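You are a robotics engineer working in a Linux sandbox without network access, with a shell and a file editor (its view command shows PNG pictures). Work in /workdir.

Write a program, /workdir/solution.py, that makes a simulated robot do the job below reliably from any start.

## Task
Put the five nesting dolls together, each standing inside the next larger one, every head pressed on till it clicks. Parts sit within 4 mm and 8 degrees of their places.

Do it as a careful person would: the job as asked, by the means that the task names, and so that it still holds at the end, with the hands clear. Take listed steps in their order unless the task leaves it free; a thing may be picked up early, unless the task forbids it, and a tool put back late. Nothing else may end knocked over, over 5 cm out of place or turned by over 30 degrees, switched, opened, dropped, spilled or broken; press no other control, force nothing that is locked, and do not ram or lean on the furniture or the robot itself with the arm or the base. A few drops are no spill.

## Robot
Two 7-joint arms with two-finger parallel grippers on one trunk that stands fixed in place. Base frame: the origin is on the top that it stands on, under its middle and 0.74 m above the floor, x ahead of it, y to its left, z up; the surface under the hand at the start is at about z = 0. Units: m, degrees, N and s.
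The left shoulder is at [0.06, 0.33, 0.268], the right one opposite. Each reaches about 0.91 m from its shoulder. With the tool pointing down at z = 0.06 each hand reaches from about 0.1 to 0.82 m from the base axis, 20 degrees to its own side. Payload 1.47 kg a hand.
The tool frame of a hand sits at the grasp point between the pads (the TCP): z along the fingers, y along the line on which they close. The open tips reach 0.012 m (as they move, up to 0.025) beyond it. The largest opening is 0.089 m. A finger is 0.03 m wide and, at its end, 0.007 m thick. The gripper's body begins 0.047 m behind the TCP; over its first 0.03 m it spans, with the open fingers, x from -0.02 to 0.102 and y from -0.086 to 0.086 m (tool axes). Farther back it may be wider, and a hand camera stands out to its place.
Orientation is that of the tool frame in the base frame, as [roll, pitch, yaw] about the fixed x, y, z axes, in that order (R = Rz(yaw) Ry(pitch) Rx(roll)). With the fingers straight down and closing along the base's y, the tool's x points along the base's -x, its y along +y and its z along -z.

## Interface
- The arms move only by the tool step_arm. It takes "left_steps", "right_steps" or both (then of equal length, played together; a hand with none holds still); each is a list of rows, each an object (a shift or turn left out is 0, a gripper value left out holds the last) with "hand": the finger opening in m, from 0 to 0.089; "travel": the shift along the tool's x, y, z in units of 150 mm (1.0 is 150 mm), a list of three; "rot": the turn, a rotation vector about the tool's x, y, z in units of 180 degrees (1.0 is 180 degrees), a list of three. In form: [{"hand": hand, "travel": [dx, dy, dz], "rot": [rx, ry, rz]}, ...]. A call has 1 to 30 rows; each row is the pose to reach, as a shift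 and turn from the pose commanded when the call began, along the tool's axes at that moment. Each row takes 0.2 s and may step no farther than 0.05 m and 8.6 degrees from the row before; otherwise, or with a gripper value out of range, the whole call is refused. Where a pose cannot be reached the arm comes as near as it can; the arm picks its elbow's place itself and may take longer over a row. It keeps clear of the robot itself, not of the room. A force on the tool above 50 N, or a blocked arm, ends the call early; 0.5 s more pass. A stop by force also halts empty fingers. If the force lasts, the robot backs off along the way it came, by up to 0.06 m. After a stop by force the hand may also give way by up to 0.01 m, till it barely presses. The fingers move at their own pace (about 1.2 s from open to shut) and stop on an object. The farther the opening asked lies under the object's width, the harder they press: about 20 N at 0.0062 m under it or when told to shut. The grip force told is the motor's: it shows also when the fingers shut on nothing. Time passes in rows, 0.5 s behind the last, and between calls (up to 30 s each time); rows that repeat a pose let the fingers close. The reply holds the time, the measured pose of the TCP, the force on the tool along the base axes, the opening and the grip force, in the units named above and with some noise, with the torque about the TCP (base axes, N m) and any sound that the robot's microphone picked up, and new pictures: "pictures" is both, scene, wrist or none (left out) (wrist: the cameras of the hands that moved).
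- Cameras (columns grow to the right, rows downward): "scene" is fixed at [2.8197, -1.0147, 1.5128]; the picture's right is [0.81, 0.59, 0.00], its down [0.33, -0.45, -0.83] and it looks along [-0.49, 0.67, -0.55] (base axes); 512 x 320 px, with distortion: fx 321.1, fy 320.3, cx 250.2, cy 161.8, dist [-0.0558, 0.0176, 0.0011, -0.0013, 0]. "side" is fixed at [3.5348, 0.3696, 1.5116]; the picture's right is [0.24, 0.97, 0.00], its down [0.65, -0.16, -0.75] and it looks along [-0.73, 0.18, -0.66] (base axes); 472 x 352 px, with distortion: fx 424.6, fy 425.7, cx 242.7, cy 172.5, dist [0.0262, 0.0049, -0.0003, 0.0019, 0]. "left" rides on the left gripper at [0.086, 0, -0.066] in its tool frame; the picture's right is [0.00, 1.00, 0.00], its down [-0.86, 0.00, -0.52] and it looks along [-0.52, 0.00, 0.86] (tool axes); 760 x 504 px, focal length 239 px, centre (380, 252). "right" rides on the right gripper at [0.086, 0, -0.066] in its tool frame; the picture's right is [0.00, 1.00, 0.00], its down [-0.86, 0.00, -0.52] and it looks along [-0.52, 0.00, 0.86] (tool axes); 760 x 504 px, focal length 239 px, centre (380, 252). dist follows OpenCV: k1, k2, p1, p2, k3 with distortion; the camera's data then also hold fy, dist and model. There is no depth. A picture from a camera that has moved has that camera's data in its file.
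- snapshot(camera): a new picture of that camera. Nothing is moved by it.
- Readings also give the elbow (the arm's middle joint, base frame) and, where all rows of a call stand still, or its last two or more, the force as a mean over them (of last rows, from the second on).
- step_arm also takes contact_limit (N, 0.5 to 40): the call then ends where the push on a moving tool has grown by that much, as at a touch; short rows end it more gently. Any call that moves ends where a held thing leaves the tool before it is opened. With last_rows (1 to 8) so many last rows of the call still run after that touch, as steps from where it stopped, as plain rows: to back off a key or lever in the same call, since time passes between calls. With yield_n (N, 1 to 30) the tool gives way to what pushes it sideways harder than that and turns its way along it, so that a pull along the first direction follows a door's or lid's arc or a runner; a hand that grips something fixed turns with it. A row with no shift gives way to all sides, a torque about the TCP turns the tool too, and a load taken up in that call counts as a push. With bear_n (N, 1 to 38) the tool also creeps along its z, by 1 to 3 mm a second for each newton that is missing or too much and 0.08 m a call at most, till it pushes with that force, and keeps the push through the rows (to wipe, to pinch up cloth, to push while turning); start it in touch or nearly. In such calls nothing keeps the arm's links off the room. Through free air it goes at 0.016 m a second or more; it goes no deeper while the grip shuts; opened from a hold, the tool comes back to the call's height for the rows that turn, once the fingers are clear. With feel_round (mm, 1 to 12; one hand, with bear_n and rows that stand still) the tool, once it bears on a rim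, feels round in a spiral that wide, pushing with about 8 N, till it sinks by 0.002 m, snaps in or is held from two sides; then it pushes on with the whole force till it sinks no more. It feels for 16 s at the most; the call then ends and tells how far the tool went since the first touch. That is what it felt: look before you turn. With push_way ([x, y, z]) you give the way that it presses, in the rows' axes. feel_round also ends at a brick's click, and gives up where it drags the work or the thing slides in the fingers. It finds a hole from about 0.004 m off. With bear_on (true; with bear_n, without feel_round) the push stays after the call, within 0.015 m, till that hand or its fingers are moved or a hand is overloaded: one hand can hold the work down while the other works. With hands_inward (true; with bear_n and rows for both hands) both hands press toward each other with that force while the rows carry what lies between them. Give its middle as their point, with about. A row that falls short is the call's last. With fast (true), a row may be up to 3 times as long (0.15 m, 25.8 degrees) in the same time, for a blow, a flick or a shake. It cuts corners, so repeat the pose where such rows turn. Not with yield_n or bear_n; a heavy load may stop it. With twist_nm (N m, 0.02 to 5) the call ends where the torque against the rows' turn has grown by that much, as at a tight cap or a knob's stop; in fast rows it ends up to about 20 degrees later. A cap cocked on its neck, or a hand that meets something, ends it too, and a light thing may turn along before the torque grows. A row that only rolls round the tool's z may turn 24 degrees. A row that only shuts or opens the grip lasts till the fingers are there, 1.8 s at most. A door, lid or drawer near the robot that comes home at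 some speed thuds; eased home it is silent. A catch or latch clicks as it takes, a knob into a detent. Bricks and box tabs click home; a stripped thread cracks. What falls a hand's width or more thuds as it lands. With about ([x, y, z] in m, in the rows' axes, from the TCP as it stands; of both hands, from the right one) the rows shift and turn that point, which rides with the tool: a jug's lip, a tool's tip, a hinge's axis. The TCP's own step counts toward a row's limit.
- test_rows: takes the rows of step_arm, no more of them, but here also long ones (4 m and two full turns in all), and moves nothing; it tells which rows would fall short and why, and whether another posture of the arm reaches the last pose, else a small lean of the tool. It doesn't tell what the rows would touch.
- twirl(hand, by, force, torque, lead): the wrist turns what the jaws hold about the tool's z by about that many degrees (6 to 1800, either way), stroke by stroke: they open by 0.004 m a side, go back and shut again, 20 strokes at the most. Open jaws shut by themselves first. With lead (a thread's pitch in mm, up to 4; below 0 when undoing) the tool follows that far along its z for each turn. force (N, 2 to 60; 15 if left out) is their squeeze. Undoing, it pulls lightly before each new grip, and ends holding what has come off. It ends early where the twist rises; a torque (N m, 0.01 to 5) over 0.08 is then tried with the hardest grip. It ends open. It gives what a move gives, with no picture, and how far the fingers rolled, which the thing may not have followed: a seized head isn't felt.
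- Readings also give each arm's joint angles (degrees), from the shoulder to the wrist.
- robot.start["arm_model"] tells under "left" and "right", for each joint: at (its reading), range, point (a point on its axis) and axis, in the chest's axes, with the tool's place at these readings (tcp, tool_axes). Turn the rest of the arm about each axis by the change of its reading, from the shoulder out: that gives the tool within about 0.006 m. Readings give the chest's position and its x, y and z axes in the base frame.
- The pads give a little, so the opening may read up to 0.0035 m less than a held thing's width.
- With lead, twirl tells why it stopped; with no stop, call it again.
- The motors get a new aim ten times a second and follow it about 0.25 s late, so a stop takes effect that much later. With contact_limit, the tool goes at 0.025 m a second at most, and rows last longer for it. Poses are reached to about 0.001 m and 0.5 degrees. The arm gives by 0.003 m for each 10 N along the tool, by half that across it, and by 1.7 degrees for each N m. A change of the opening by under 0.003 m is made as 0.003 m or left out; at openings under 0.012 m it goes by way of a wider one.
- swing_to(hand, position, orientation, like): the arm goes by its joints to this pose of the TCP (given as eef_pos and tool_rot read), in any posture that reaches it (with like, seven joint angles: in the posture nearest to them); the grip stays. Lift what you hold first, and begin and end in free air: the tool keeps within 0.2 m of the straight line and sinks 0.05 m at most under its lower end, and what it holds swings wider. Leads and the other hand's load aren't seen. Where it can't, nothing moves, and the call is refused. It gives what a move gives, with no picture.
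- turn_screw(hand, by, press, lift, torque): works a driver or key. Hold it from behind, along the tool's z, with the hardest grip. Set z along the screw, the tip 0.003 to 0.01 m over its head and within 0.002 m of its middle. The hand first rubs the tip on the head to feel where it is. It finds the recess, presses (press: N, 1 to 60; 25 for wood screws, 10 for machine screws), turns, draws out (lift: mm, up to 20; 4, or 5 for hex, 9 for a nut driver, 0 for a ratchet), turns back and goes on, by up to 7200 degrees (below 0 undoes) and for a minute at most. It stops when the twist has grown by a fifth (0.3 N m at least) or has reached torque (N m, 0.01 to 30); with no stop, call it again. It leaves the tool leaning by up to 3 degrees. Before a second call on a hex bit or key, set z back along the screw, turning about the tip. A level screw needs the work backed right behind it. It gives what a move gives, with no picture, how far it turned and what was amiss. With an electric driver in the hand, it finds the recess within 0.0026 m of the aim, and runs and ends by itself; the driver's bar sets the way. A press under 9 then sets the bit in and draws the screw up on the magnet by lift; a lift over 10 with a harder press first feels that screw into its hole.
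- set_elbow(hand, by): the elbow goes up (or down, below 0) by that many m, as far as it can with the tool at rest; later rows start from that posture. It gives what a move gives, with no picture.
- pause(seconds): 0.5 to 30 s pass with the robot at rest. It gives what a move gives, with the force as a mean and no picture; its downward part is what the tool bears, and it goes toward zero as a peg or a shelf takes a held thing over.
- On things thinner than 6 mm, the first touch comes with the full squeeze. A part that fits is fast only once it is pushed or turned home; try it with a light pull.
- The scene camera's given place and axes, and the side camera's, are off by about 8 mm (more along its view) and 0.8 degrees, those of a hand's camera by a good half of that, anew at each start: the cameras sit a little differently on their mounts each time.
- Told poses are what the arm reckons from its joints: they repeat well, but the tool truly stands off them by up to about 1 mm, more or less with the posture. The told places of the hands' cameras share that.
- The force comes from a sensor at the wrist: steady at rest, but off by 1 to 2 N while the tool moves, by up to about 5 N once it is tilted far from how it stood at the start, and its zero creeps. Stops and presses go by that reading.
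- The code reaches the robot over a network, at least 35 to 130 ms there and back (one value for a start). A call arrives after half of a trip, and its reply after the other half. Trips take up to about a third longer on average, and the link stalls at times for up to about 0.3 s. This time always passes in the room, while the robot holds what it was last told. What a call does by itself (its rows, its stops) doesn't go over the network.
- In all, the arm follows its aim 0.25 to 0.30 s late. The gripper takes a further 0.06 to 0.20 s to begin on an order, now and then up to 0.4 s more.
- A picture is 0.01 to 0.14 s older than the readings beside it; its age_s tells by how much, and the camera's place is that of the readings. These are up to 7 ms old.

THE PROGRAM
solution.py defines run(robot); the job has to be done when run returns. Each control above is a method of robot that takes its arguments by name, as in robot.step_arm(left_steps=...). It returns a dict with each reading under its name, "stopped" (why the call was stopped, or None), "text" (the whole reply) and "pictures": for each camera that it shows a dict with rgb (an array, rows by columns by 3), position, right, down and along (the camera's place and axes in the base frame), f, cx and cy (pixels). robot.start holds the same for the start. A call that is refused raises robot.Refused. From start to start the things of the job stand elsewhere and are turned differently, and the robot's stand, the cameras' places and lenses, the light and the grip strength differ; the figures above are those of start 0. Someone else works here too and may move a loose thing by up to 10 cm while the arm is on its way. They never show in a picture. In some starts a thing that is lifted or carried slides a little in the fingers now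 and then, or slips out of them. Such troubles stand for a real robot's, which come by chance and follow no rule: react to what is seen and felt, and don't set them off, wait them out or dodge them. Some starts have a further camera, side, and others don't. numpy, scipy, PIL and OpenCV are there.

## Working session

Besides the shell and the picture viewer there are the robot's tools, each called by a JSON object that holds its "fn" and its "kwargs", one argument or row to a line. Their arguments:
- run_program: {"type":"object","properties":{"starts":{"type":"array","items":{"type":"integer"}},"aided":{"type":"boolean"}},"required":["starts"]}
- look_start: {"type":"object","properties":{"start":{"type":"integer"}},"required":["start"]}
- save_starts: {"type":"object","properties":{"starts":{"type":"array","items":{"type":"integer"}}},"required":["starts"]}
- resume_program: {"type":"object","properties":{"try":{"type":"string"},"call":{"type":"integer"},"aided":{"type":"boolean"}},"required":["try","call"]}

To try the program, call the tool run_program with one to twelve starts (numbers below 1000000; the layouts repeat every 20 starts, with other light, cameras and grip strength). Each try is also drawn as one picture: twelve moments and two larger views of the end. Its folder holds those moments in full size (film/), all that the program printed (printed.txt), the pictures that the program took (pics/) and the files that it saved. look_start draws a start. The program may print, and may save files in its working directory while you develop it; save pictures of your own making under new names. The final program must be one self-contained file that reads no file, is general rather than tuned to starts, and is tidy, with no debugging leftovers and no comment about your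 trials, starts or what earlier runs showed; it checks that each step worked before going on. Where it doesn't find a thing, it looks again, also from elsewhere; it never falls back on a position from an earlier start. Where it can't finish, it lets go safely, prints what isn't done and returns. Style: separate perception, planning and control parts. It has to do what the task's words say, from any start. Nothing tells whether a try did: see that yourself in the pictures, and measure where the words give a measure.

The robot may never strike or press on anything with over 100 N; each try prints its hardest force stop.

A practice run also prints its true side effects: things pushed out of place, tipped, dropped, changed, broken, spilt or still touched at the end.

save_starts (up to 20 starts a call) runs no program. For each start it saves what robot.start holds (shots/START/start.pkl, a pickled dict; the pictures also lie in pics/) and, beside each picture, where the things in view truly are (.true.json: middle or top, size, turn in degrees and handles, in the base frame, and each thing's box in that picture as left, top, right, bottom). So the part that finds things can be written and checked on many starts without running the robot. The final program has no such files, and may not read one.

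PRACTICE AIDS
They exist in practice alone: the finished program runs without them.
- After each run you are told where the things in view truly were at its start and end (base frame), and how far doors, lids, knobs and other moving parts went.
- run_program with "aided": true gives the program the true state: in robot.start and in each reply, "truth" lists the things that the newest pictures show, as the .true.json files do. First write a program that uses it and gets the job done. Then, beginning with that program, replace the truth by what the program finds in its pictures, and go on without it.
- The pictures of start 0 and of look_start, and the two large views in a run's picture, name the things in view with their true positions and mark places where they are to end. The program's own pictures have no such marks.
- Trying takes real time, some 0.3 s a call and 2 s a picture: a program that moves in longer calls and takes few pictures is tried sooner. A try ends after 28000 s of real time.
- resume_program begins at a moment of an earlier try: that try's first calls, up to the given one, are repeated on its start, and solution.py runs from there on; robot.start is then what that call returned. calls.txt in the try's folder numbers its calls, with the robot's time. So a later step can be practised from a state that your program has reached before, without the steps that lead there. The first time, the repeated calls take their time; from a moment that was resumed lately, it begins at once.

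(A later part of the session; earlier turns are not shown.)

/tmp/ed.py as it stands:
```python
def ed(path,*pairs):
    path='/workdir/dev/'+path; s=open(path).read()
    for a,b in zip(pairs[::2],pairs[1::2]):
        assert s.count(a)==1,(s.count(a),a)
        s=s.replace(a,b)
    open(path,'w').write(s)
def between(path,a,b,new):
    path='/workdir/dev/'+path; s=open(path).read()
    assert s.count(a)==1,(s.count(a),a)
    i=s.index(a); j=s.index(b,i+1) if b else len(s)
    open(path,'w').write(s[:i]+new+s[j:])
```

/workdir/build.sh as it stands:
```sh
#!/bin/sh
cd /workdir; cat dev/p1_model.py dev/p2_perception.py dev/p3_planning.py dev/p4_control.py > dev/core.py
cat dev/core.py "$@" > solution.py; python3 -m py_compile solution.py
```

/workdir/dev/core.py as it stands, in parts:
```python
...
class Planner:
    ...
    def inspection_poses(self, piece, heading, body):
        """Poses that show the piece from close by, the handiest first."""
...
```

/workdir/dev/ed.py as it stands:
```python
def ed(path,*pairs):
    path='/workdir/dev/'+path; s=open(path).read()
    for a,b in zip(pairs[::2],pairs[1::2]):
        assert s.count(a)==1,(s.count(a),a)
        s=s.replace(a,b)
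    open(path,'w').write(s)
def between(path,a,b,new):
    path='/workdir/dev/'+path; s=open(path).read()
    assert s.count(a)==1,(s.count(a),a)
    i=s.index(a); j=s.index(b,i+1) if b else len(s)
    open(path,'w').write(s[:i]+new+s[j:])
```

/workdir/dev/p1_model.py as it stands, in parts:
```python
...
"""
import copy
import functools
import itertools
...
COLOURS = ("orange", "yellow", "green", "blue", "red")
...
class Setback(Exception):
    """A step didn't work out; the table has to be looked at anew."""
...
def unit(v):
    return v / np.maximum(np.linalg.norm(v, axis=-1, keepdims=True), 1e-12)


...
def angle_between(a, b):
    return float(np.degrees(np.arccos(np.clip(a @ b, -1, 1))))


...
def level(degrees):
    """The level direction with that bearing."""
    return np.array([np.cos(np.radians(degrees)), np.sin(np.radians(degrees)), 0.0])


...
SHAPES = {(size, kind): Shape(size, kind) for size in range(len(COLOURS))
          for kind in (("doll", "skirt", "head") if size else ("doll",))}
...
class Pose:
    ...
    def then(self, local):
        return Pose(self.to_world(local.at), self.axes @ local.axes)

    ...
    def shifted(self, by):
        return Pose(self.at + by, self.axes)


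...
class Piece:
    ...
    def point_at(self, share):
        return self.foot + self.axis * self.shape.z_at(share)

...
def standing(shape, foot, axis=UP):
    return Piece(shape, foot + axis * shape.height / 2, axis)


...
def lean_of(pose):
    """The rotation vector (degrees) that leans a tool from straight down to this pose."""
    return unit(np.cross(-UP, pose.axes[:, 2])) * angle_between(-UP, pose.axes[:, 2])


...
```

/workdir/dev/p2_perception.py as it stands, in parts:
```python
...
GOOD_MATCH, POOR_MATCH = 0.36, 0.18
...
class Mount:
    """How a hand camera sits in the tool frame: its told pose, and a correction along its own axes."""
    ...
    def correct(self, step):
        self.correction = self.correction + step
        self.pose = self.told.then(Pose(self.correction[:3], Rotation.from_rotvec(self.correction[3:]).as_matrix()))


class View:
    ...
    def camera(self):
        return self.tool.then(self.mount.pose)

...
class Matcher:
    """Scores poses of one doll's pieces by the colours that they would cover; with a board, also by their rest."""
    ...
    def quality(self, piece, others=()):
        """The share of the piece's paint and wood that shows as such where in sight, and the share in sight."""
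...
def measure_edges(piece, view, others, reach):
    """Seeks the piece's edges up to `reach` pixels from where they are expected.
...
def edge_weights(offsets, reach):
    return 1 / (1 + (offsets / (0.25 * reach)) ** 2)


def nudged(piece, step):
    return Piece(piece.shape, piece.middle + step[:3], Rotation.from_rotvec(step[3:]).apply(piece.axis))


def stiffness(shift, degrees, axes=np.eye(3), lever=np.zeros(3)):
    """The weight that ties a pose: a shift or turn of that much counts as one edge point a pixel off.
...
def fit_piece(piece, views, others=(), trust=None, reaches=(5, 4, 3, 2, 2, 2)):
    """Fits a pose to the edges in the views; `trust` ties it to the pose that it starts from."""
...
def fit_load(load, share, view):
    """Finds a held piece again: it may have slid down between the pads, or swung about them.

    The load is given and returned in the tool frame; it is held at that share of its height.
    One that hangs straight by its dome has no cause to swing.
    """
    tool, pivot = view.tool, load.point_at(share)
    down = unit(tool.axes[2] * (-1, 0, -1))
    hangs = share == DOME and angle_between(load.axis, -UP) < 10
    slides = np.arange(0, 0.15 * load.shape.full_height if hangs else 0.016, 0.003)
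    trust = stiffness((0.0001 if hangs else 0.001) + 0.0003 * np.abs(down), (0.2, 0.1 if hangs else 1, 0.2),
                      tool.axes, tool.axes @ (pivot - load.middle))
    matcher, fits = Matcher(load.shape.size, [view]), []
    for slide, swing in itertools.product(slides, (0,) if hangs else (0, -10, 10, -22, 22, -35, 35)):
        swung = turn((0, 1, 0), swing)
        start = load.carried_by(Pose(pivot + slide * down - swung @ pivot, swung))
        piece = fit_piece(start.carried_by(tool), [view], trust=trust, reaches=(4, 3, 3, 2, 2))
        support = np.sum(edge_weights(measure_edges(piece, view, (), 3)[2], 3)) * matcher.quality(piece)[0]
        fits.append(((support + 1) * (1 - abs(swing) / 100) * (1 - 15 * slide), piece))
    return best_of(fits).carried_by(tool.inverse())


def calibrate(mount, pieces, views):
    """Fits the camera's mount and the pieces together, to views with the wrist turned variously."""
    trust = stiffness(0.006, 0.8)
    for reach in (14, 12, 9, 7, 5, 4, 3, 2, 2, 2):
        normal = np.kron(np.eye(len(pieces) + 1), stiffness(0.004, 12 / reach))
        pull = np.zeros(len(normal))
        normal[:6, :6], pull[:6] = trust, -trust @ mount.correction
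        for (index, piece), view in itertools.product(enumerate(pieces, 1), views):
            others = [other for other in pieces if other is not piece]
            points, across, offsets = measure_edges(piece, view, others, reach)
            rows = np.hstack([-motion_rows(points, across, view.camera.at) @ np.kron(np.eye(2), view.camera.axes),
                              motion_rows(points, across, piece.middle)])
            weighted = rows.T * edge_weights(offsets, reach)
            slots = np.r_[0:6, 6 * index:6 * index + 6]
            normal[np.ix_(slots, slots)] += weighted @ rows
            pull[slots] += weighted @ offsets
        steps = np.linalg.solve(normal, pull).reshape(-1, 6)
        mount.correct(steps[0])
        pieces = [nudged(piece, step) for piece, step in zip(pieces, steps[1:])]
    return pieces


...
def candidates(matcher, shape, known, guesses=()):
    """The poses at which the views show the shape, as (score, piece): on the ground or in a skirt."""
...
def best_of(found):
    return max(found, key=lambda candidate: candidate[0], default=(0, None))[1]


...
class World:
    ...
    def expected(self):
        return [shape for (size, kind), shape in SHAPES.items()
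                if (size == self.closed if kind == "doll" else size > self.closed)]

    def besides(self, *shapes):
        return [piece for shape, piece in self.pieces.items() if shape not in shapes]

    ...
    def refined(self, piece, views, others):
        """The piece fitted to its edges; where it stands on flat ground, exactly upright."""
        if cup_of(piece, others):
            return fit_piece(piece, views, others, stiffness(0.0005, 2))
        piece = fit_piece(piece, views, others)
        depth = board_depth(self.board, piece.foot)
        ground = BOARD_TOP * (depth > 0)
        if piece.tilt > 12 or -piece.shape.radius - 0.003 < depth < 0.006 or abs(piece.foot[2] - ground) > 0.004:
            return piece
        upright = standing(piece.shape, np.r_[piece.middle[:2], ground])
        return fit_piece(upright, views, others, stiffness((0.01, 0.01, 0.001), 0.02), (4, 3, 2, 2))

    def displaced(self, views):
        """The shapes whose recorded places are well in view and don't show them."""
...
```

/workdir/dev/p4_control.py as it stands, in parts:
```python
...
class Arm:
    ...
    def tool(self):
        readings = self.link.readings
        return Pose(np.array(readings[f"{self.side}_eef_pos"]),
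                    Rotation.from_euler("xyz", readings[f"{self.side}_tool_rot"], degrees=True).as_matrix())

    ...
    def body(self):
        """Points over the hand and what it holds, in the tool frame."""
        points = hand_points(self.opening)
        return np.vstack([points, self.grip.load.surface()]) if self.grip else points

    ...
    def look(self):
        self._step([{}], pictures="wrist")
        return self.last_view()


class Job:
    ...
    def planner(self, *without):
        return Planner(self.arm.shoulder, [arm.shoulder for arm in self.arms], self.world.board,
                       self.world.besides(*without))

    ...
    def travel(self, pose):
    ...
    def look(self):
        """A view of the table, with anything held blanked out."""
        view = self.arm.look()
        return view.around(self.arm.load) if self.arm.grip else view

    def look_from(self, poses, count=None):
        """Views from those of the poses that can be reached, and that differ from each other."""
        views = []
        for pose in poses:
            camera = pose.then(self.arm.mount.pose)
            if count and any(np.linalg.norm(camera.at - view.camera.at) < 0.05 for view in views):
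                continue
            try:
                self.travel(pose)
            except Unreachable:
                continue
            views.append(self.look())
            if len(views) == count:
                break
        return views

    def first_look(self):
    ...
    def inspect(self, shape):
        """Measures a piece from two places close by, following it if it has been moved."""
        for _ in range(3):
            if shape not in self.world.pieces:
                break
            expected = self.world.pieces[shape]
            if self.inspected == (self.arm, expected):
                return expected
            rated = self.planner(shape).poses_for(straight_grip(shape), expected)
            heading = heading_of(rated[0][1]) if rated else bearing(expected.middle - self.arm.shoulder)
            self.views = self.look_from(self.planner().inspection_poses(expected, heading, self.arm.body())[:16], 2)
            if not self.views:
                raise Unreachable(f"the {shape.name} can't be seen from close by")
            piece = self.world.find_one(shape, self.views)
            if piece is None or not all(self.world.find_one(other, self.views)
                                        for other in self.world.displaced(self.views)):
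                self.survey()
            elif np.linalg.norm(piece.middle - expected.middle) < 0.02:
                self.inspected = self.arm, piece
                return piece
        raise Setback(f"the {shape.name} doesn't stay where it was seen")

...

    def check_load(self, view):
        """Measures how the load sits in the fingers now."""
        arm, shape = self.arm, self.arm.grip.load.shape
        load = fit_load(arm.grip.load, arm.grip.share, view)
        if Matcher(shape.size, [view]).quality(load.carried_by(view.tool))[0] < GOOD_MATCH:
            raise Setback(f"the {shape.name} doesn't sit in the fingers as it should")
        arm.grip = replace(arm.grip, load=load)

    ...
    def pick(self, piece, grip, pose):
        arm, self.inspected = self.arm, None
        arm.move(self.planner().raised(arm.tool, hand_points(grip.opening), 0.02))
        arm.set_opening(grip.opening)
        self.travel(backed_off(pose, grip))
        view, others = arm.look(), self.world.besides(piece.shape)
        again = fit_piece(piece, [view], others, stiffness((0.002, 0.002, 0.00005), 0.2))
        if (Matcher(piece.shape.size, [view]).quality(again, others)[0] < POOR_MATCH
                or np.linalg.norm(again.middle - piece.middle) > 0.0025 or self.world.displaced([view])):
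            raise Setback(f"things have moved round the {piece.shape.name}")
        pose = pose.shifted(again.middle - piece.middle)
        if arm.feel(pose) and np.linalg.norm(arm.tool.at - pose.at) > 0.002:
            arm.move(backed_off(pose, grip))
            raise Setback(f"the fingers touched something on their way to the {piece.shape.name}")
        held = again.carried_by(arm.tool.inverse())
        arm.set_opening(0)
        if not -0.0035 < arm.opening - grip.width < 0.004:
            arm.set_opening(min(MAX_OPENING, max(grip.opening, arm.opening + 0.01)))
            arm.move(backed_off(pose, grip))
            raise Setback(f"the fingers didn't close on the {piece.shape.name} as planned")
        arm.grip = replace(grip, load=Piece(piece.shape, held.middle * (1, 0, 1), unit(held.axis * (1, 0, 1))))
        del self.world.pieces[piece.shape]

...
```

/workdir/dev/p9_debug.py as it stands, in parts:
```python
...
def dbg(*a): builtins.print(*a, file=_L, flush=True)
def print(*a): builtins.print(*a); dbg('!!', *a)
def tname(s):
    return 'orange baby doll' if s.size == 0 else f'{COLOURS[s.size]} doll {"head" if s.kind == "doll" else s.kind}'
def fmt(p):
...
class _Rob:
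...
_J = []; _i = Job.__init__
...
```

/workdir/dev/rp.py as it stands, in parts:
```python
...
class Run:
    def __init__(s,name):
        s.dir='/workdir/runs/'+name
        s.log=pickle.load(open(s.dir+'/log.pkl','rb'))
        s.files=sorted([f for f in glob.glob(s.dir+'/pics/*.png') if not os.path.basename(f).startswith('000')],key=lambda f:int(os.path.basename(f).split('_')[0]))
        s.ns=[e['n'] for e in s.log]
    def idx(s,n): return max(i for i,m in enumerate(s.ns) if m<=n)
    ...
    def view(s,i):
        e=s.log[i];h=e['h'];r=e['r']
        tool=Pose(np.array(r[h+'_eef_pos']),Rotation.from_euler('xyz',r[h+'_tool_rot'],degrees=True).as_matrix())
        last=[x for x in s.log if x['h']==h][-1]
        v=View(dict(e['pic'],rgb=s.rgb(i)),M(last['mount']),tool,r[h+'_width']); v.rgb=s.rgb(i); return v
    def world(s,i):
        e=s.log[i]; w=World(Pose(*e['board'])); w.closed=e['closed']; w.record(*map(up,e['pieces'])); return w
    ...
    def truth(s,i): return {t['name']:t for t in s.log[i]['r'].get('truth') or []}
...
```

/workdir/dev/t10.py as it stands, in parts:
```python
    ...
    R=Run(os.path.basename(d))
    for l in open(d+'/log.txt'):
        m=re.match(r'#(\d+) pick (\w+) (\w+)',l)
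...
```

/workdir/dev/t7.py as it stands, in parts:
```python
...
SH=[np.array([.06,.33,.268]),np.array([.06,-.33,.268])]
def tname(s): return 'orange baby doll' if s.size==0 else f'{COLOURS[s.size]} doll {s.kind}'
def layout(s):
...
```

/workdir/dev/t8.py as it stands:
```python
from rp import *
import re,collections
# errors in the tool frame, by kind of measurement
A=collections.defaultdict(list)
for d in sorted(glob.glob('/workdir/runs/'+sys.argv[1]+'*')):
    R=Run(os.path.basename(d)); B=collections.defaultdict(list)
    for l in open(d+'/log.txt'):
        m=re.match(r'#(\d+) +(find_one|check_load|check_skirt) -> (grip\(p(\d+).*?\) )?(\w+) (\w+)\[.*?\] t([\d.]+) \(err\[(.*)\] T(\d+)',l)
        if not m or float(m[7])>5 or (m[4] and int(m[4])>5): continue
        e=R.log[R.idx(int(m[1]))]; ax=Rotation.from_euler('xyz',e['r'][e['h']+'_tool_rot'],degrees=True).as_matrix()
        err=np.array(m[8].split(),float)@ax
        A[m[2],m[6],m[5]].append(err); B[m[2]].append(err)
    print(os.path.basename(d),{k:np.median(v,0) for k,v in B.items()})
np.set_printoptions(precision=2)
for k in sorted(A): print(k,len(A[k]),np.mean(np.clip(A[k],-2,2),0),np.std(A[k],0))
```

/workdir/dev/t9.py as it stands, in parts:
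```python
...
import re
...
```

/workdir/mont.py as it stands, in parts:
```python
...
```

View /workdir/v/a.png

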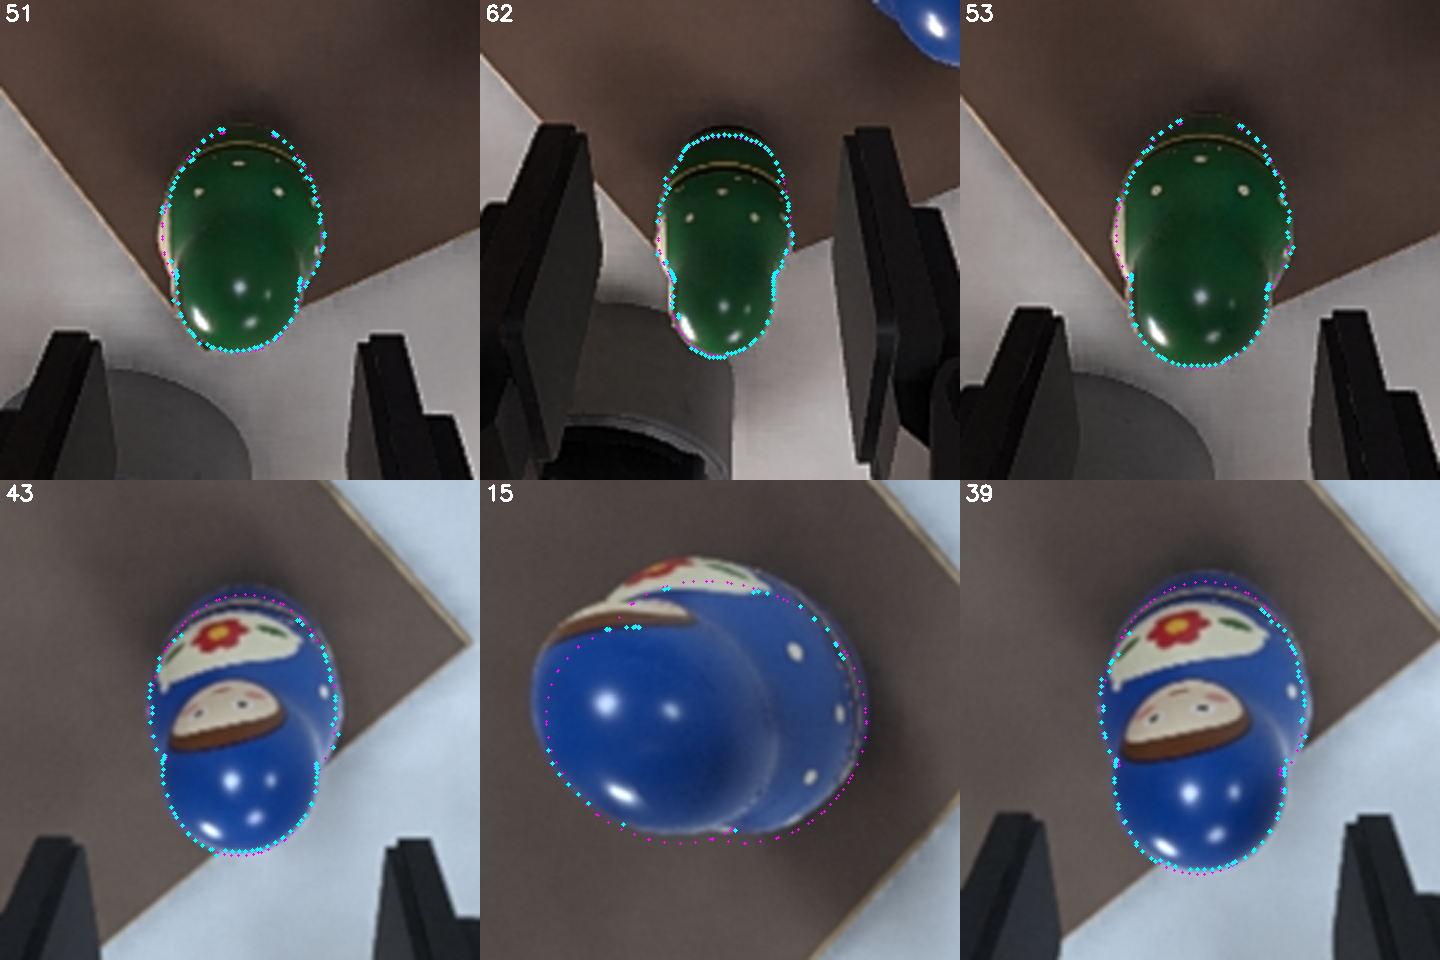

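```bash
cd /workdir && cat > /tmp/e.py <<'EOF'
from ed import *
ed('p2_perception.py','''        support = np.sum(edge_weights(measure_edges(piece, view, (), 3)[2], 3)) * matcher.quality(piece)[0]
''','''        support = edge_support(piece, [view]) * matcher.quality(piece)[0]
''','''def nudged(piece, step):''','''def edge_support(piece, views, others=()):
    """About how many of the piece's edge points lie on edges in the views."""
    return sum(np.sum(edge_weights(measure_edges(piece, view, others, 3)[2], 3)) for view in views)


def nudged(piece, step):''',
'''        upright = standing(piece.shape, np.r_[piece.middle[:2], ground])
        return fit_piece(upright, views, others, stiffness((0.01, 0.01, 0.001), 0.02), (4, 3, 2, 2))
''','''        foot, trust = np.r_[piece.middle[:2], ground], stiffness((0.01, 0.01, ZT), 0.02)
        fits = [fit_piece(standing(piece.shape, foot + shift), views, others, trust, (4, 3, 2, 2))
                for shift in (0, *(0.0025 * level(heading) for heading in HS))]
        return max(fits, key=lambda fit: edge_support(fit, views, others))
''')
EOF
./py /tmp/e.py; ./build.sh dev/p9_debug.py; cat > dev/t11.py <<'EOF'
from rp import *
import re, core
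def tname(s): return 'orange baby doll' if s.size == 0 else f'{COLOURS[s.size]} doll {"head" if s.kind == "doll" else s.kind}'
E=[]
for d in sorted(glob.glob('/workdir/runs/'+sys.argv[1]+'*')):
    R=Run(os.path.basename(d)); want=None
    for l in open(d+'/log.txt'):
        m=re.match(r'#(\d+) inspect (.*)',l)
        if m: want=m[2]
        m=re.match(r'#(\d+) +find_one -> (\w+) (\w+)\[.*T0\)',l)
        if not m or want!=m[2]+' '+m[3]: continue
        i=R.idx(int(m[1])); sh=SHAPES[COLOURS.index(m[2]),m[3]]
        w=R.world(i); o=w.besides(sh); t=R.truth(i).get(tname(sh))
        if not t or sh not in w.pieces: continue
        vs=[R.view(i-1),R.view(i)]
        err=lambda p:((p.point_at(0.71) if p.shape.kind == 'doll' and p.shape.size else p.middle)-t['centre'])*1e3
        c=best_of(candidates(Matcher(sh.size, vs, o, w.board), sh, o, [w.pieces[sh]]))
        if c is None: continue
        es=[]
        for core.ZT,core.HS in ((0.001,()),(0.001,(0,120,240)),(0.0003,()),(0.0003,(0,120,240)),(0.0001,(0,120,240))):
            es.append(err(w.refined(c,vs,o)))
        E.append(es)
        if np.abs(es).max()>1.7: print(os.path.basename(d),m[1],sh.name,*es,'%.0f'%angle_between(*(unit(v.camera.at-c.middle) for v in vs)))
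E=np.array(E); np.set_printoptions(precision=2)
for a in (np.linalg.norm(E[...,:2],axis=2),np.abs(E[...,2])): print(a.mean(0),a.max(0))
EOF
time ./py dev/t11.py 012
```

```text
012_start42 68 yellow skirt [ 0.5  0.9 -1.7] [ 0.5  0.9 -1.7] [ 0.7  0.9 -1.3] [ 1.   0.7 -1.1] [ 1.4  0.6 -0.4] 36
012_start42 173 green doll [-1.6  0.2 -2.1] [-1.   0.4 -1.9] [-0.2  0.5 -0.4] [ 0.   0.6 -0.4] [ 0.3  0.7 -0.1] 16
012_start46 263 blue doll [-3.3  1.2 -2. ] [-1.2  1.  -0.4] [-3.2  1.1 -0.9] [-1.2  1.  -0.5] [-1.3  1.  -0.6] 29
012_start48 36 yellow skirt [-0.3 -1.8 -0.9] [-0.3 -1.8 -0.9] [-0.2 -1.8 -0.8] [-0.2 -1.8 -0.8] [-0.2 -1.9 -0.5] 36
012_start48 76 yellow skirt [-0.4 -1.9 -1. ] [-0.4 -1.9 -1. ] [-0.4 -2.  -0.8] [-0.4 -2.  -0.8] [-0.3 -2.1 -0.5] 36
012_start48 141 green skirt [ 2.1 -0.9 -0.4] [ 2.1 -0.9 -0.4] [ 2.2 -0.8 -0.3] [ 2.2 -0.8 -0.3] [ 2.3 -0.8 -0.1] 35
012_start48 149 yellow doll [ 0.2 -1.7  0.4] [ 0.4 -1.8  0.6] [ 0.1 -1.7  0.2] [ 0.3 -1.7  0.3] [ 0.1 -1.7  0.1] 34
012_start48 174 green skirt [ 1.7  0.3 -0.2] [ 1.7  0.3 -0.2] [ 1.8  0.4 -0.2] [ 1.8  0.4 -0.2] [ 1.8  0.4 -0. ] 33
012_start48 207 blue skirt [ 1.  -1.7 -0.1] [ 1.  -1.7 -0.1] [ 1.1 -1.7 -0. ] [ 1.1 -1.7 -0. ] [ 1.1 -1.7  0.1] 34
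012_start48 215 green doll [ 1.8 -1.2 -0.2] [ 1.8 -1.2 -0.2] [ 1.8 -1.2 -0.1] [ 1.8 -1.2 -0.1] [ 1.8 -1.2 -0. ] 32
012_start48 240 blue skirt [-0.1 -1.9  0. ] [-0.1 -1.9  0. ] [-0.1 -1.9  0.1] [-0.1 -1.9  0.1] [-0.1 -1.9  0.2] 32
012_start48 281 blue doll [ 0.5 -1.8 -0.6] [ 0.5 -1.8 -0.6] [ 0.5 -1.8 -0.6] [ 0.5 -1.8 -0.6] [ 0.5 -1.8 -0.6] 29
012_start48 305 red skirt [ 0.1 -1.8 -1. ] [ 0.1 -1.8 -1. ] [ 0.1 -1.8 -0.8] [ 0.1 -1.8 -0.8] [ 0.1 -1.8 -0.7] 29
[0.72 0.7  0.72 0.72 0.73] [3.48 2.3  3.4  2.32 2.4 ]
[0.51 0.49 0.35 0.35 0.28] [2.13 1.86 1.29 1.1  0.85]
real	2m40.468s
user	2m39.747s
sys	0m0.641s
```

```bash
cd /workdir && cat > /tmp/e.py <<'EOF'
from ed import *
ed('p2_perception.py','ZT','0.0004','in HS','in (0, 120, 240)')
ed('p4_control.py','''    def look_from(self, poses, count=None):
        """Views from those of the poses that can be reached, and that differ from each other."""
        views = []
        for pose in poses:
            camera = pose.then(self.arm.mount.pose)
            if count and any(np.linalg.norm(camera.at - view.camera.at) < 0.05 for view in views):
                continue
            try:
                self.travel(pose)
            except Unreachable:
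                continue
            views.append(self.look())
            if len(views) == count:
                break
        return views
''','''    def look_from(self, poses):
        """Views from those of the poses that can be reached."""
        views = []
        for pose in poses:
            with contextlib.suppress(Unreachable):
                self.travel(pose)
                views.append(self.look())
        return views

    def look_at(self, point, poses):
        """Up to two views, from the first of the poses that see the point from clearly different sides."""
        views = []
        for pose in poses:
            sight = unit(pose.then(self.arm.mount.pose).at - point)
            if len(views) < 2 and all(angle_between(sight, unit(view.camera.at - point)) > 20 for view in views):
                views += self.look_from([pose])
        return views
''','''            self.views = self.look_from(self.planner().inspection_poses(expected, heading, self.arm.body())[:16], 2)
''','''            poses = self.planner().inspection_poses(expected, heading, self.arm.body())
            self.views = self.look_at(expected.middle, poses[:20])
''','''        view, others = arm.look(), self.world.besides(piece.shape)
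        again = fit_piece(piece, [view], others, stiffness((0.002, 0.002, 0.00005), 0.2))
        if (Matcher(piece.shape.size, [view]).quality(again, others)[0] < POOR_MATCH
                or np.linalg.norm(again.middle - piece.middle) > 0.0025 or self.world.displaced([view])):
            raise Setback(f"things have moved round the {piece.shape.name}")
        pose''','''        again = self.check_target(piece, arm.look())
        pose''','''    def check_load(self, view):''','''    def check_target(self, piece, view):
        """Measures the inspected piece once more, from where the fingers set out for it."""
        others, guess = self.world.besides(piece.shape), piece
        if piece.tilt > 5:
            guess = fit_piece(piece, self.views + [view], others, stiffness(0.002, 0.2), (12, 12, 10, 8))
        found = fit_piece(guess, [view], others, stiffness((0.002, 0.002, 0.00005), 0.2))
        if (Matcher(piece.shape.size, [view]).quality(found, others)[0] < POOR_MATCH
                or np.linalg.norm(found.middle - piece.middle) > 0.0035 or self.world.displaced([view])):
            raise Setback(f"things have moved round the {piece.shape.name}")
        return found

    def check_load(self, view):''')
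ed('p1_model.py','import copy\n','import contextlib\nimport copy\n')
EOF
./py /tmp/e.py; ./build.sh dev/p9_debug.py; ./py dev/t8.py 012 | head -12 | sed 's/array//g'; grep -c "test:" runs/012*/log.txt; grep -h "displaced\|-> None" runs/012*/log.txt
```

```text
012_start41 {'find_one': ([ 0.2, -0.1, -0.5]), 'check_load': ([ 0.5, -0.1, -0.8]), 'check_skirt': ([ 0.2, -0.2, -0.1])}
012_start42 {'find_one': ([ 0.3, -0.4,  0.6]), 'check_load': ([ 0.4, -0.3,  0.9]), 'check_skirt': ([ 0.2, -0.3,  1. ])}
012_start44 {'find_one': ([-0.3,  0.2,  0.1]), 'check_load': ([-0.1,  0.1,  0.3]), 'check_skirt': ([-0.4, -0.1,  0.6])}
012_start45 {'find_one': ([ 0.4,  0.5, -0.3]), 'check_load': ([ 0.7,  0.6, -0.6]), 'check_skirt': ([ 0.2,  0.4, -0.1])}
012_start46 {'find_one': ([-0.4, -0.7, -0. ]), 'check_load': ([-0. , -0.6,  0.1]), 'check_skirt': ([-0.3, -0.8,  0.3])}
012_start48 {'find_one': ([-0.2,  1.7,  0.2]), 'check_load': ([0.3, 0.4, 0.5]), 'check_skirt': ([-0.5,  1.7,  0.5])}
012_start50 {'find_one': ([-0.1,  0.4, -0. ]), 'check_load': ([ 0.1,  0.3, -0.6]), 'check_skirt': ([0. , 0.4, 0.3])}
012_start51 {'find_one': ([ 0.6, -0.3,  0.5]), 'check_load': ([ 0.5, -0.2,  0.6]), 'check_skirt': ([ 0.7, -0.2,  0.7])}
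012_start52 {'find_one': ([-0.2, -0.1, -0.1]), 'check_load': ([ 0.3,  0. , -0.2]), 'check_skirt': ([-0.4, -0.1,  0.3])}
012_start54 {'find_one': ([ 0. ,  0. , -0.6]), 'check_load': ([ 0.4, -0.3, -0.8]), 'check_skirt': ([ 0.2, -0.1, -0.4])}
012_start55 {'find_one': ([ 0.1,  0.2, -0.2]), 'check_load': ([ 0.4,  0.2, -0. ]), 'check_skirt': ([-0.1,  0.3, -0. ])}
012_start56 {'find_one': ([-0. , -0.1, -0.4]), 'check_load': ([ 0.3,  0.1, -0.5]), 'check_skirt': ([0. , 0.1, 0.1])}
runs/012_start41/log.txt:0
runs/012_start42/log.txt:0
runs/012_start44/log.txt:0
runs/012_start45/log.txt:0
runs/012_start46/log.txt:0
runs/012_start48/log.txt:3
runs/012_start50/log.txt:3
runs/012_start51/log.txt:0
runs/012_start52/log.txt:6
runs/012_start54/log.txt:0
runs/012_start55/log.txt:4
runs/012_start56/log.txt:0
#285    check_skirt -> None
#400    check_skirt -> None
```

```bash
cd /workdir && ./py dev/t9.py 012 | grep "start48\|^\[" ; cat > /tmp/a.py <<'EOF'
from rp import *
R=Run('012_start48')
print(R.ns[:14])
for i in range(10):
    e=R.log[i]; print(e['n'],e['r']['right_eef_pos'],e['r']['right_tool_rot'],e['pic'].get('age_s'))
EOF
./py /tmp/a.py; head -24 runs/012_start48/log.txt
```

```text
012_start48 yellow [-1.1  0.7] [-1.5  1.7] [-1.5  1.7] [-0.5  1.9] rot [-179.9, -0.2, 15.0]
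012_start48 green [-0.4  2.1] [1.2 0.7] [1.2 0.7] [0. 0.] rot [-179.8, -0.1, 75.0]
012_start48 blue [1.8 1.6] [0.7 1.2] [0.7 1.2] [ 2.2 -0.4] rot [179.9, -0.2, 15.1]
012_start48 red [-1.5  0.5] [-1.4  0.4] [-1.4  0.4] [-1.4  0.4] rot [179.9, 0.1, 30.2]
[-0.3 -0.1 -0.1  0.1  0.   0.1] [0.9 1.1 0.8 0.7 0.9 0.7]
[5, 8, 11, 14, 17, 20, 23, 26, 29, 33, 36, 41, 44, 47]
5 [0.4305, -0.0822, 0.2266] [179.9, 0.3, 45.1] 0.029
8 [0.3108, 0.0238, 0.2276] [-179.7, 0.0, 45.0] 0.055
11 [0.5377, -0.2012, 0.2281] [179.8, -0.4, 45.1] 0.033
14 [0.4366, -0.123, 0.1297] [179.8, -0.2, -81.0] 0.045
17 [0.4375, -0.1222, 0.1296] [179.9, -25.2, 28.6] 0.048
20 [0.4383, -0.1227, 0.1305] [-155.0, 0.2, 29.0] 0.027
23 [0.4369, -0.1224, 0.1304] [-179.8, 24.8, 28.9] 0.035
26 [0.4378, -0.1225, 0.1293] [154.9, 0.3, 28.9] 0.031
29 [0.4373, -0.1226, 0.1309] [179.7, -0.1, 138.7] 0.037
33 [0.4912, -0.1988, 0.0767] [179.9, -0.1, -0.2] 0.054
#0 use right
#11    find_all -> missing []#0 board <[ 395.7 -117.5    7. ] h135 l0>
        red skirt[ 437.4 -122.4   31.8] t0.0 (err[ 7.4 -9.4 -4.2] T0)
        red head[337.2 109.2  37.6] t11.7 (err[ 8.2 -8.8 -3.4] T12)
        blue skirt[ 588.1 -203.2   24.8] t0.3 (err[  8.1 -10.2  -4.2] T0)
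        blue head[393.6  49.4  29. ] t15.4 (err[ 7.6 -9.6 -4. ] T15)
        green skirt[194.2 102.1  12.4] t0.7 (err[ 8.2 -8.9 -4.6] T0)
        green head[ 541.  -254.3   22.4] t0.8 (err[  7.  -10.3  -4.6] T0)
        yellow skirt[ 498.  -207.3   14.7] t2.7 (err[ 7.  -9.3 -5.3] T0)
        yellow head[ 579.9 -311.3   14.3] t22.7 (err[  6.9 -10.3  -4.7] T25)
        orange doll[322.7 -11.9  19.6] t0.0 (err[ 8.7 -8.9 -2.4] T0)
#29 survey []#4
#29    find_all -> missing []#0 board <[ 394.7 -117.3    7. ] h135 l0>
        red skirt[ 430.5 -114.3   35. ] t0.0 (err[ 0.5 -1.3 -1. ] T0)
        red head[329.9 117.   40.7] t12.2 (err[ 0.9 -1.  -0.3] T12)
        blue skirt[ 581.1 -194.6   28.7] t0.0 (err[ 1.1 -1.6 -0.3] T0)
        blue head[386.3  57.1  32.3] t15.7 (err[ 0.3 -1.9 -0.7] T15)
        green skirt[186.9 109.5  16.1] t0.0 (err[ 0.9 -1.5 -0.9] T0)
        green head[ 534.1 -245.3   26.8] t0.0 (err[ 0.1 -1.3 -0.2] T0)
        yellow skirt[ 491.2 -199.3   18.7] t0.0 (err[ 0.2 -1.3 -1.3] T0)
        yellow head[ 573.  -302.9   18.1] t23.5 (err[-0.  -1.9 -0.9] T25)
        orange doll[315.1  -4.3  22.2] t0.0 (err[ 1.1 -1.3  0.2] T0)
#29 use right
#29 inspect yellow skirt
```

```bash
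cd /workdir && cat > /tmp/e.py <<'EOF'
from ed import *
ed('p2_perception.py','''def calibrate(mount, pieces, views):
    """Fits the camera's mount and the pieces together, to views with the wrist turned variously."""
    trust = stiffness(0.006, 0.8)
''','''def calibrate_roughly(mount, pieces, views):
    """Finds the camera's level offset from how the pieces' colours seem to shift as the wrist turns."""
    steps = np.linspace(-0.036, 0.036, 25)
    shifts = np.array(list(itertools.product(steps, steps, [0])))
    rows, seen = [0.05 * np.eye(4)], [np.zeros(4)]
    for view in views:
        if np.linalg.norm(lean_of(view.tool)) < 5:
            scores = sum(Matcher(piece.shape.size, [view]).scores(piece.shape, piece.middle + shifts, piece.axis[None])
                         for piece in pieces)
            if scores.max() > 50:
                rows.append(np.hstack([np.eye(2), -view.tool.axes[:2, :2]]))
                seen.append(shifts[scores.argmax(), :2])
    shift, offset = np.linalg.lstsq(np.vstack(rows), np.concatenate(seen), rcond=None)[0].reshape(2, 2)
    mount.correct(np.r_[offset @ mount.pose.axes[:2], 0, 0, 0])
    return [replace(piece, middle=piece.middle + np.r_[shift, 0]) for piece in pieces]


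def calibrate(mount, pieces, views):
    """Fits the camera's mount and the pieces together, to views with the wrist turned variously."""
    trust = stiffness(0.006, 0.8)
''')
EOF
./py /tmp/e.py; ./build.sh dev/p9_debug.py; cat > dev/t12.py <<'EOF'
from rp import *
import time
def tname(s): return 'orange baby doll' if s.size == 0 else f'{COLOURS[s.size]} doll {s.kind}'
for d in sorted(glob.glob('/workdir/runs/'+sys.argv[1]+'*')):
    R=Run(os.path.basename(d)); vs=[R.view(i) for i in range(9)]; ps=R.world(3).besides(); T={}
    for i in range(9): T.update(R.truth(i))
    for mode in ('plain','twice','rough'):
        m=Mount(R.log[0]['pic'],vs[0].tool)
        if len(sys.argv)>2: m.told=m.pose=m.told.shifted(np.random.default_rng(len(d)+int(d[-2:])).normal(0,float(sys.argv[2]),3))
        for v in vs: v.mount=m
        t0=time.time()
        q=calibrate_roughly(m,ps,vs) if mode=='rough' else ps
        c0=m.correction[:3]*1e3
        q=calibrate(m,q,vs)
        if mode=='twice': q=calibrate(m,q,vs)
        print(d[-7:],mode,c0,m.correction[:3]*1e3,np.degrees(m.correction[3:]),'err',np.median([(p.middle-T[tname(p.shape)]['centre'])@vs[0].tool.axes for p in q if tname(p.shape) in T],0)*1e3,
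              [int(sum(edge_support(p,[v],[o for o in q if o is not p]) for p in q)) for v in vs],'%.0fs'%(time.time()-t0))
EOF
./py dev/t12.py 012_start4
```

```text
start41 plain [0. 0. 0.] [-3.8  0.2  3.3] [-0.2 -0.5  0.4] err [ 0.2 -0.1 -0.3] [822, 714, 647, 606, 651, 578, 700, 576, 617] 2s
start41 twice [0. 0. 0.] [-3.8  0.2  3.3] [-0.2 -0.5  0.4] err [ 0.2 -0.2 -0.3] [825, 715, 648, 608, 652, 579, 701, 576, 617] 3s
start41 rough [-5.8  2.1  1.3] [-3.8  0.2  3.3] [-0.2 -0.5  0.4] err [ 0.2 -0.1 -0.3] [823, 713, 648, 610, 653, 579, 702, 575, 621] 3s
start42 plain [0. 0. 0.] [5.6 1.8 1.9] [-0.4 -0.2 -0.5] err [ 0.4 -0.1  1.2] [772, 577, 660, 477, 537, 536, 596, 693, 598] 2s
start42 twice [0. 0. 0.] [5.6 1.8 1.9] [-0.4 -0.2 -0.5] err [ 0.4 -0.1  1.2] [770, 574, 660, 475, 540, 535, 596, 693, 596] 3s
start42 rough [4.2 2.8 1.7] [5.6 1.8 1.9] [-0.4 -0.2 -0.5] err [ 0.4 -0.1  1.2] [770, 575, 661, 475, 538, 534, 596, 695, 598] 2s
start44 plain [0. 0. 0.] [-3.   0.4 -3.3] [ 0.2 -0.  -0.5] err [-0.4  0.2  0.5] [745, 740, 682, 557, 655, 467, 525, 566, 500] 2s
start44 twice [0. 0. 0.] [-3.   0.4 -3.3] [ 0.2 -0.  -0.5] err [-0.4  0.1  0.5] [744, 738, 682, 555, 659, 468, 523, 569, 499] 3s
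start44 rough [-3.5 -1.7 -1. ] [-3.   0.4 -3.3] [ 0.2 -0.  -0.5] err [-0.4  0.1  0.5] [745, 736, 679, 559, 659, 469, 525, 568, 499] 3s
start45 plain [0. 0. 0.] [-1.5  1.1  7.1] [-0.7 -0.2  0.1] err [ 0.6  0.6 -0.2] [720, 614, 604, 425, 403, 566, 586, 495, 373] 2s
start45 twice [0. 0. 0.] [-1.5  1.3  7.2] [-0.7 -0.2  0.1] err [ 0.5  0.6 -0.2] [719, 615, 604, 455, 411, 563, 589, 490, 370] 3s
start45 rough [-2.   6.3  3.8] [-1.6  1.3  7.2] [-0.7 -0.2  0.1] err [ 0.5  0.7 -0.3] [721, 614, 604, 456, 409, 564, 588, 491, 370] 3s
start46 plain [0. 0. 0.] [ 3.3  4.2 -2. ] [-0.6 -0.3 -0.1] err [-0.2 -0.3  0.1] [734, 629, 626, 411, 657, 428, 464, 500, 484] 2s
start46 twice [0. 0. 0.] [ 3.3  4.2 -2.1] [-0.6 -0.3 -0.1] err [-0.3 -0.4  0.1] [736, 627, 621, 410, 657, 429, 464, 498, 484] 3s
start46 rough [2.4 4.4 2.6] [ 3.3  4.2 -2.1] [-0.6 -0.3 -0.1] err [-0.3 -0.4  0.1] [735, 627, 622, 413, 653, 432, 468, 496, 479] 3s
start48 plain [0. 0. 0.] [-10.2  -1.2  -4. ] [-0.4  0.  -0.1] err [-0.6  0.9  0.8] [801, 731, 692, 306, 788, 579, 594, 576, 345] 2s
start48 twice [0. 0. 0.] [-11.   -1.2  -4.1] [-0.3  0.  -0.1] err [-0.2  0.1  0.7] [793, 724, 698, 481, 768, 611, 612, 577, 482] 3s
start48 rough [-10.9  -1.8  -1.1] [-11.   -1.2  -4.1] [-0.3  0.  -0.1] err [-0.2  0.1  0.7] [791, 722, 697, 480, 768, 615, 611, 578, 484] 3s
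```

```bash
cd /workdir && cat > /tmp/e.py <<'EOF'
from ed import *
ed('p2_perception.py','(14, 12, 9, 7, 5, 4, 3, 2, 2, 2)','(14, 14, 12, 12, 9, 9, 7, 7, 5, 5, 4, 3, 2, 2, 2)')
EOF
./py /tmp/e.py; ./build.sh dev/p9_debug.py; sed -i "s/('plain','twice','rough')/('plain','rough')/" dev/t12.py; ./py dev/t12.py 012 0.006 | cut -c1-170
```

```text
start41 plain [0. 0. 0.] [-0.6  1.4  7.5] [-0.2 -0.5  0.4] err [ 0.2 -0.1 -0.3] [821, 714, 648, 609, 651, 579, 701, 575, 617] 3s
start41 rough [-1.9  3.4  2.1] [-0.6  1.4  7.5] [-0.2 -0.5  0.4] err [ 0.2 -0.2 -0.3] [825, 714, 650, 607, 651, 580, 701, 575, 617] 4s
start42 plain [0. 0. 0.] [ 5.5 -1.5  0.7] [-0.4 -0.2 -0.5] err [ 0.4 -0.1  1.2] [773, 576, 662, 473, 540, 535, 597, 694, 599] 3s
start42 rough [4.3 0.2 0.1] [ 5.5 -1.5  0.7] [-0.4 -0.2 -0.5] err [ 0.4 -0.1  1.2] [769, 575, 657, 474, 540, 535, 596, 694, 601] 4s
start44 plain [0. 0. 0.] [ -5.   12.3 -14.8] [ 0.2 -0.  -0.5] err [-0.4  0.1  0.5] [744, 740, 680, 557, 657, 466, 525, 565, 499] 3s
start44 rough [-3.8  6.3  3.8] [ -5.   12.3 -14.8] [ 0.2 -0.  -0.5] err [-0.3 -0.1  0.6] [709, 699, 686, 550, 644, 457, 522, 563, 496] 4s
start45 plain [0. 0. 0.] [4.5 3.7 2.3] [-0.7 -0.2  0.1] err [ 0.5  0.7 -0.3] [719, 610, 604, 457, 412, 562, 590, 492, 368] 3s
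start45 rough [3.  6.7 4. ] [4.5 3.7 2.3] [-0.7 -0.2  0.1] err [ 0.5  0.6 -0.2] [722, 612, 603, 454, 411, 564, 593, 492, 368] 4s
start46 plain [0. 0. 0.] [ 0.2  4.1 -1.3] [-0.6 -0.3 -0.1] err [-0.3 -0.4  0.2] [733, 629, 627, 411, 659, 430, 465, 498, 485] 3s
start46 rough [-0.7  4.8  2.9] [ 0.2  4.1 -1.3] [-0.6 -0.3 -0.1] err [-0.3 -0.4  0.1] [732, 626, 621, 410, 660, 429, 466, 495, 485] 4s
start48 plain [0. 0. 0.] [-15.3  -7.9  -5.4] [-0.3  0.  -0.1] err [-0.6  0.5  0.7] [800, 727, 697, 358, 784, 596, 595, 580, 416] 3s
start48 rough [-15.   -8.5  -5.1] [-15.7  -8.   -5.5] [-0.3  0.  -0.1] err [-0.2  0.1  0.7] [794, 724, 697, 481, 770, 614, 613, 578, 483] 3s
start50 plain [0. 0. 0.] [ -6.  -2. -10.] [-0.2 -0.   0.1] err [0.1 0.3 0.3] [755, 784, 623, 358, 468, 648, 593, 499, 417] 3s
start50 rough [-1.1 -3.2 -2. ] [ -6.  -2. -10.] [-0.2 -0.   0.1] err [0.1 0.3 0.3] [753, 782, 621, 355, 468, 647, 594, 499, 414] 3s
start51 plain [0. 0. 0.] [ -5.5   5.  -10.3] [-0.3  0.2  0.1] err [ 0.1 -0.5  1.1] [722, 716, 610, 591, 613, 590, 650, 529, 509] 3s
start51 rough [-4.8  2.6  1.6] [ -5.5   5.  -10.3] [-0.3  0.2  0.1] err [-0.  -0.5  1.1] [728, 716, 608, 590, 610, 597, 648, 533, 512] 4s
start52 plain [0. 0. 0.] [  4.1  10.  -12.2] [-0.1  0.4  0.1] err [ 0.2  0.  -0. ] [690, 654, 567, 560, 642, 537, 587, 584, 572] 3s
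start52 rough [3.7 6.7 4. ] [  4.2   9.9 -12.2] [-0.2  0.4  0.1] err [ 0.2  0.  -0.1] [687, 654, 561, 560, 633, 539, 587, 580, 568] 5s
start54 plain [0. 0. 0.] [ 5.5  3.6 10. ] [ 0.2 -0.  -0.1] err [ 0.1 -0.4 -0. ] [731, 714, 620, 582, 529, 658, 615, 496, 461] 4s
start54 rough [4.7 7.4 4.4] [ 5.5  3.6 10. ] [ 0.2 -0.  -0.1] err [ 0.1 -0.4 -0. ] [732, 711, 620, 583, 533, 659, 616, 502, 460] 5s
start55 plain [0. 0. 0.] [-0.1  8.1  1.1] [-0.2  0.2  0. ] err [0.2 0.4 0. ] [721, 729, 665, 316, 556, 545, 589, 551, 396] 4s
start55 rough [0.7 5.6 3.4] [-0.1  8.1  1.1] [-0.2  0.2  0. ] err [0.2 0.4 0. ] [719, 733, 663, 315, 556, 543, 589, 551, 397] 4s
start56 plain [0. 0. 0.] [ 0.1  2.5 10.6] [0.1 0.2 0.2] err [ 0.1 -0.  -0.3] [764, 768, 619, 403, 559, 543, 719, 544, 507] 3s
start56 rough [1.8 5.6 3.4] [ 0.1  2.5 10.6] [0.1 0.2 0.2] err [ 0.1 -0.  -0.3] [763, 767, 622, 405, 559, 544, 720, 541, 502] 5s
```

```bash
cd /workdir && cat > /tmp/e.py <<'EOF'
from ed import *
ed('p2_perception.py','''    trust = stiffness(0.006, 0.8)
''','''    pieces, trust = calibrate_roughly(mount, pieces, views), stiffness(0.006, 0.8)
''')
EOF
./py /tmp/e.py; grep -h -B3 "slipped" runs/01[12]*/log.txt | cut -c1-200 | grep -v "^--" | head -40; cat build.sh
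```

```text
#80    check_load -> grip(p0 foot[-0.4 -0.  45.2]) orange doll[312.7  89.9  51.3] t0.2 (err[ 0.7 -0.1  0.3] T1)
#80    check_skirt -> yellow skirt[312.7  90.   19. ] t0.0 (err[ 0.7  0.  -1. ] T0)
#82      t125.3 [0.3126, 0.0907, 0.0672] F [0.2, 0.2, -0.3] w 0.0 20.3 stopped in row 5 (right hand): the held thing left the tool; the commanded pose is now the [] [89, 20, -30, 122, 16, 40, -13]
!! Looking again: the orange doll slipped out of the fingers.
#171 pick green head[505.3 -62.1  25.8] t19.4 (err[ 0.3 -0.1  0.8] T19) grip(p0 foot[ 0.   0.  43.1]) <[510.8 -56.8  47.5] h29 l19>
#178 press_on green skirt
#181      t258.9 [0.1763, 0.153, 0.0729] F [0.7, 0.2, 0.3] w 0.0 9.7 stopped in row 23 (right hand): the held thing left the tool; the commanded pose is now th [] [107, 22, -32, 118, 19, 46, 6]
!! Looking again: the green head slipped out of the fingers.
#122    check_load -> grip(p0 foot[-0.2  0.  43.9]) yellow head[261.5  -3.4  51.3] t0.3 (err[0.5 0.6 1.3] T0)
#122    check_skirt -> yellow skirt[261.3  -3.2  20.2] t0.0 (err[0.3 0.8 0.2] T0)
#123      t184.7 [0.2624, -0.0024, 0.0814] F [0.2, 0.1, -0.2] w 0.0 23.0 stopped in row 2 (right hand): the force on the tool changed by as much as was asked; the  ['heard: snap'] [28, -1, 29, 145, 1,
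!! Looking again: the yellow head slipped out of the fingers.
#239 pick blue doll[ 431.  -226.7   54.1] t0.0 (err[-0.   1.3 -0.3] T0) grip(p0 foot[ 0.   0.  88.4]) <[ 431.  -226.7   95.8] h15 l0>
#245 stand_in red skirt
#248      t341.4 [0.3962, -0.1669, 0.1596] F [0.0, 0.3, 0.1] w 0.0 13.3 stopped in row 8 (right hand): the held thing left the tool; the commanded pose is now the [] [84, -24, -56, 141, -24, 54, 22]
!! Looking again: the blue doll slipped out of the fingers.
#78 pick yellow head[410.2  99.5  22. ] t0.0 (err[ 0.2 -1.5  1. ] T0) grip(p0 foot[ 0.   0.  37.7]) <[410.2  99.5  45.8] h-30 l0>
#85 press_on yellow skirt
#88      t144.1 [0.2738, -0.0082, 0.0853] F [-0.5, 0.7, 0.3] w 0.0 21.3 stopped in row 14 (left hand): the held thing left the tool; the commanded pose is now the [] [38, 1, 19, 142, 0, 36, -37]
!! Looking again: the yellow head slipped out of the fingers.
#400    check_skirt -> None
#400 inspect red skirt
#402      t602.3 [0.3639, 0.1027, 0.1869] F [-0.2, 0.4, -0.5] w 0.0 21.3 stopped in row 9 (left hand): the held thing left the tool; the commanded pose is now the  [] [21, -14, 14, 139, 4, 55, -41]
!! Looking again: the red head slipped out of the fingers.
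#!/bin/sh
cd /workdir; cat dev/p1_model.py dev/p2_perception.py dev/p3_planning.py dev/p4_control.py > dev/core.py
cat dev/core.py "$@" > solution.py; python3 -m py_compile solution.py
```

```bash
cd /workdir && cat > dev/p10_inject.py <<'EOF'
# ---- development only: extra drops, to practise the recovery
_get = _Rob.__getattr__; _drops = [0]; _rng = []
def _inject(s, name):
    f = _get(s, name)
    if name != 'step_arm': return f
    if not _rng: _rng.append(np.random.default_rng(int(s.start['pictures']['left']['rgb'].sum())))
    def g(**k):
        arm = _J[0].arm; key = arm and arm.side + '_steps'
        if arm and arm.grip and not k.get('pictures') and _drops[0] < 4 and _rng[0].random() < 0.006 * len(k[key]) * (0.3 if k.get('contact_limit') else 1.5):
            _drops[0] += 1
            r = f(**dict(k, **{key: k[key][:_rng[0].integers(1, len(k[key]) + 1)]}))
            if r['stopped'] or 'heard' in r['text']: return r
            dbg('INJECT drop', r[arm.side + '_eef_pos'])
            f(**{key: [{'hand': min(0.089, r[arm.side + '_width'] + 0.012)}] * 2})
            return f(**{key: [{'hand': 0.0}] * 3})
        return f(**k)
    return g
_Rob.__getattr__ = _inject
MAX_SETBACKS, MAX_STEPS = 12, 45
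EOF
./build.sh dev/p9_debug.py dev/p10_inject.py
```

```text
(no output)
```

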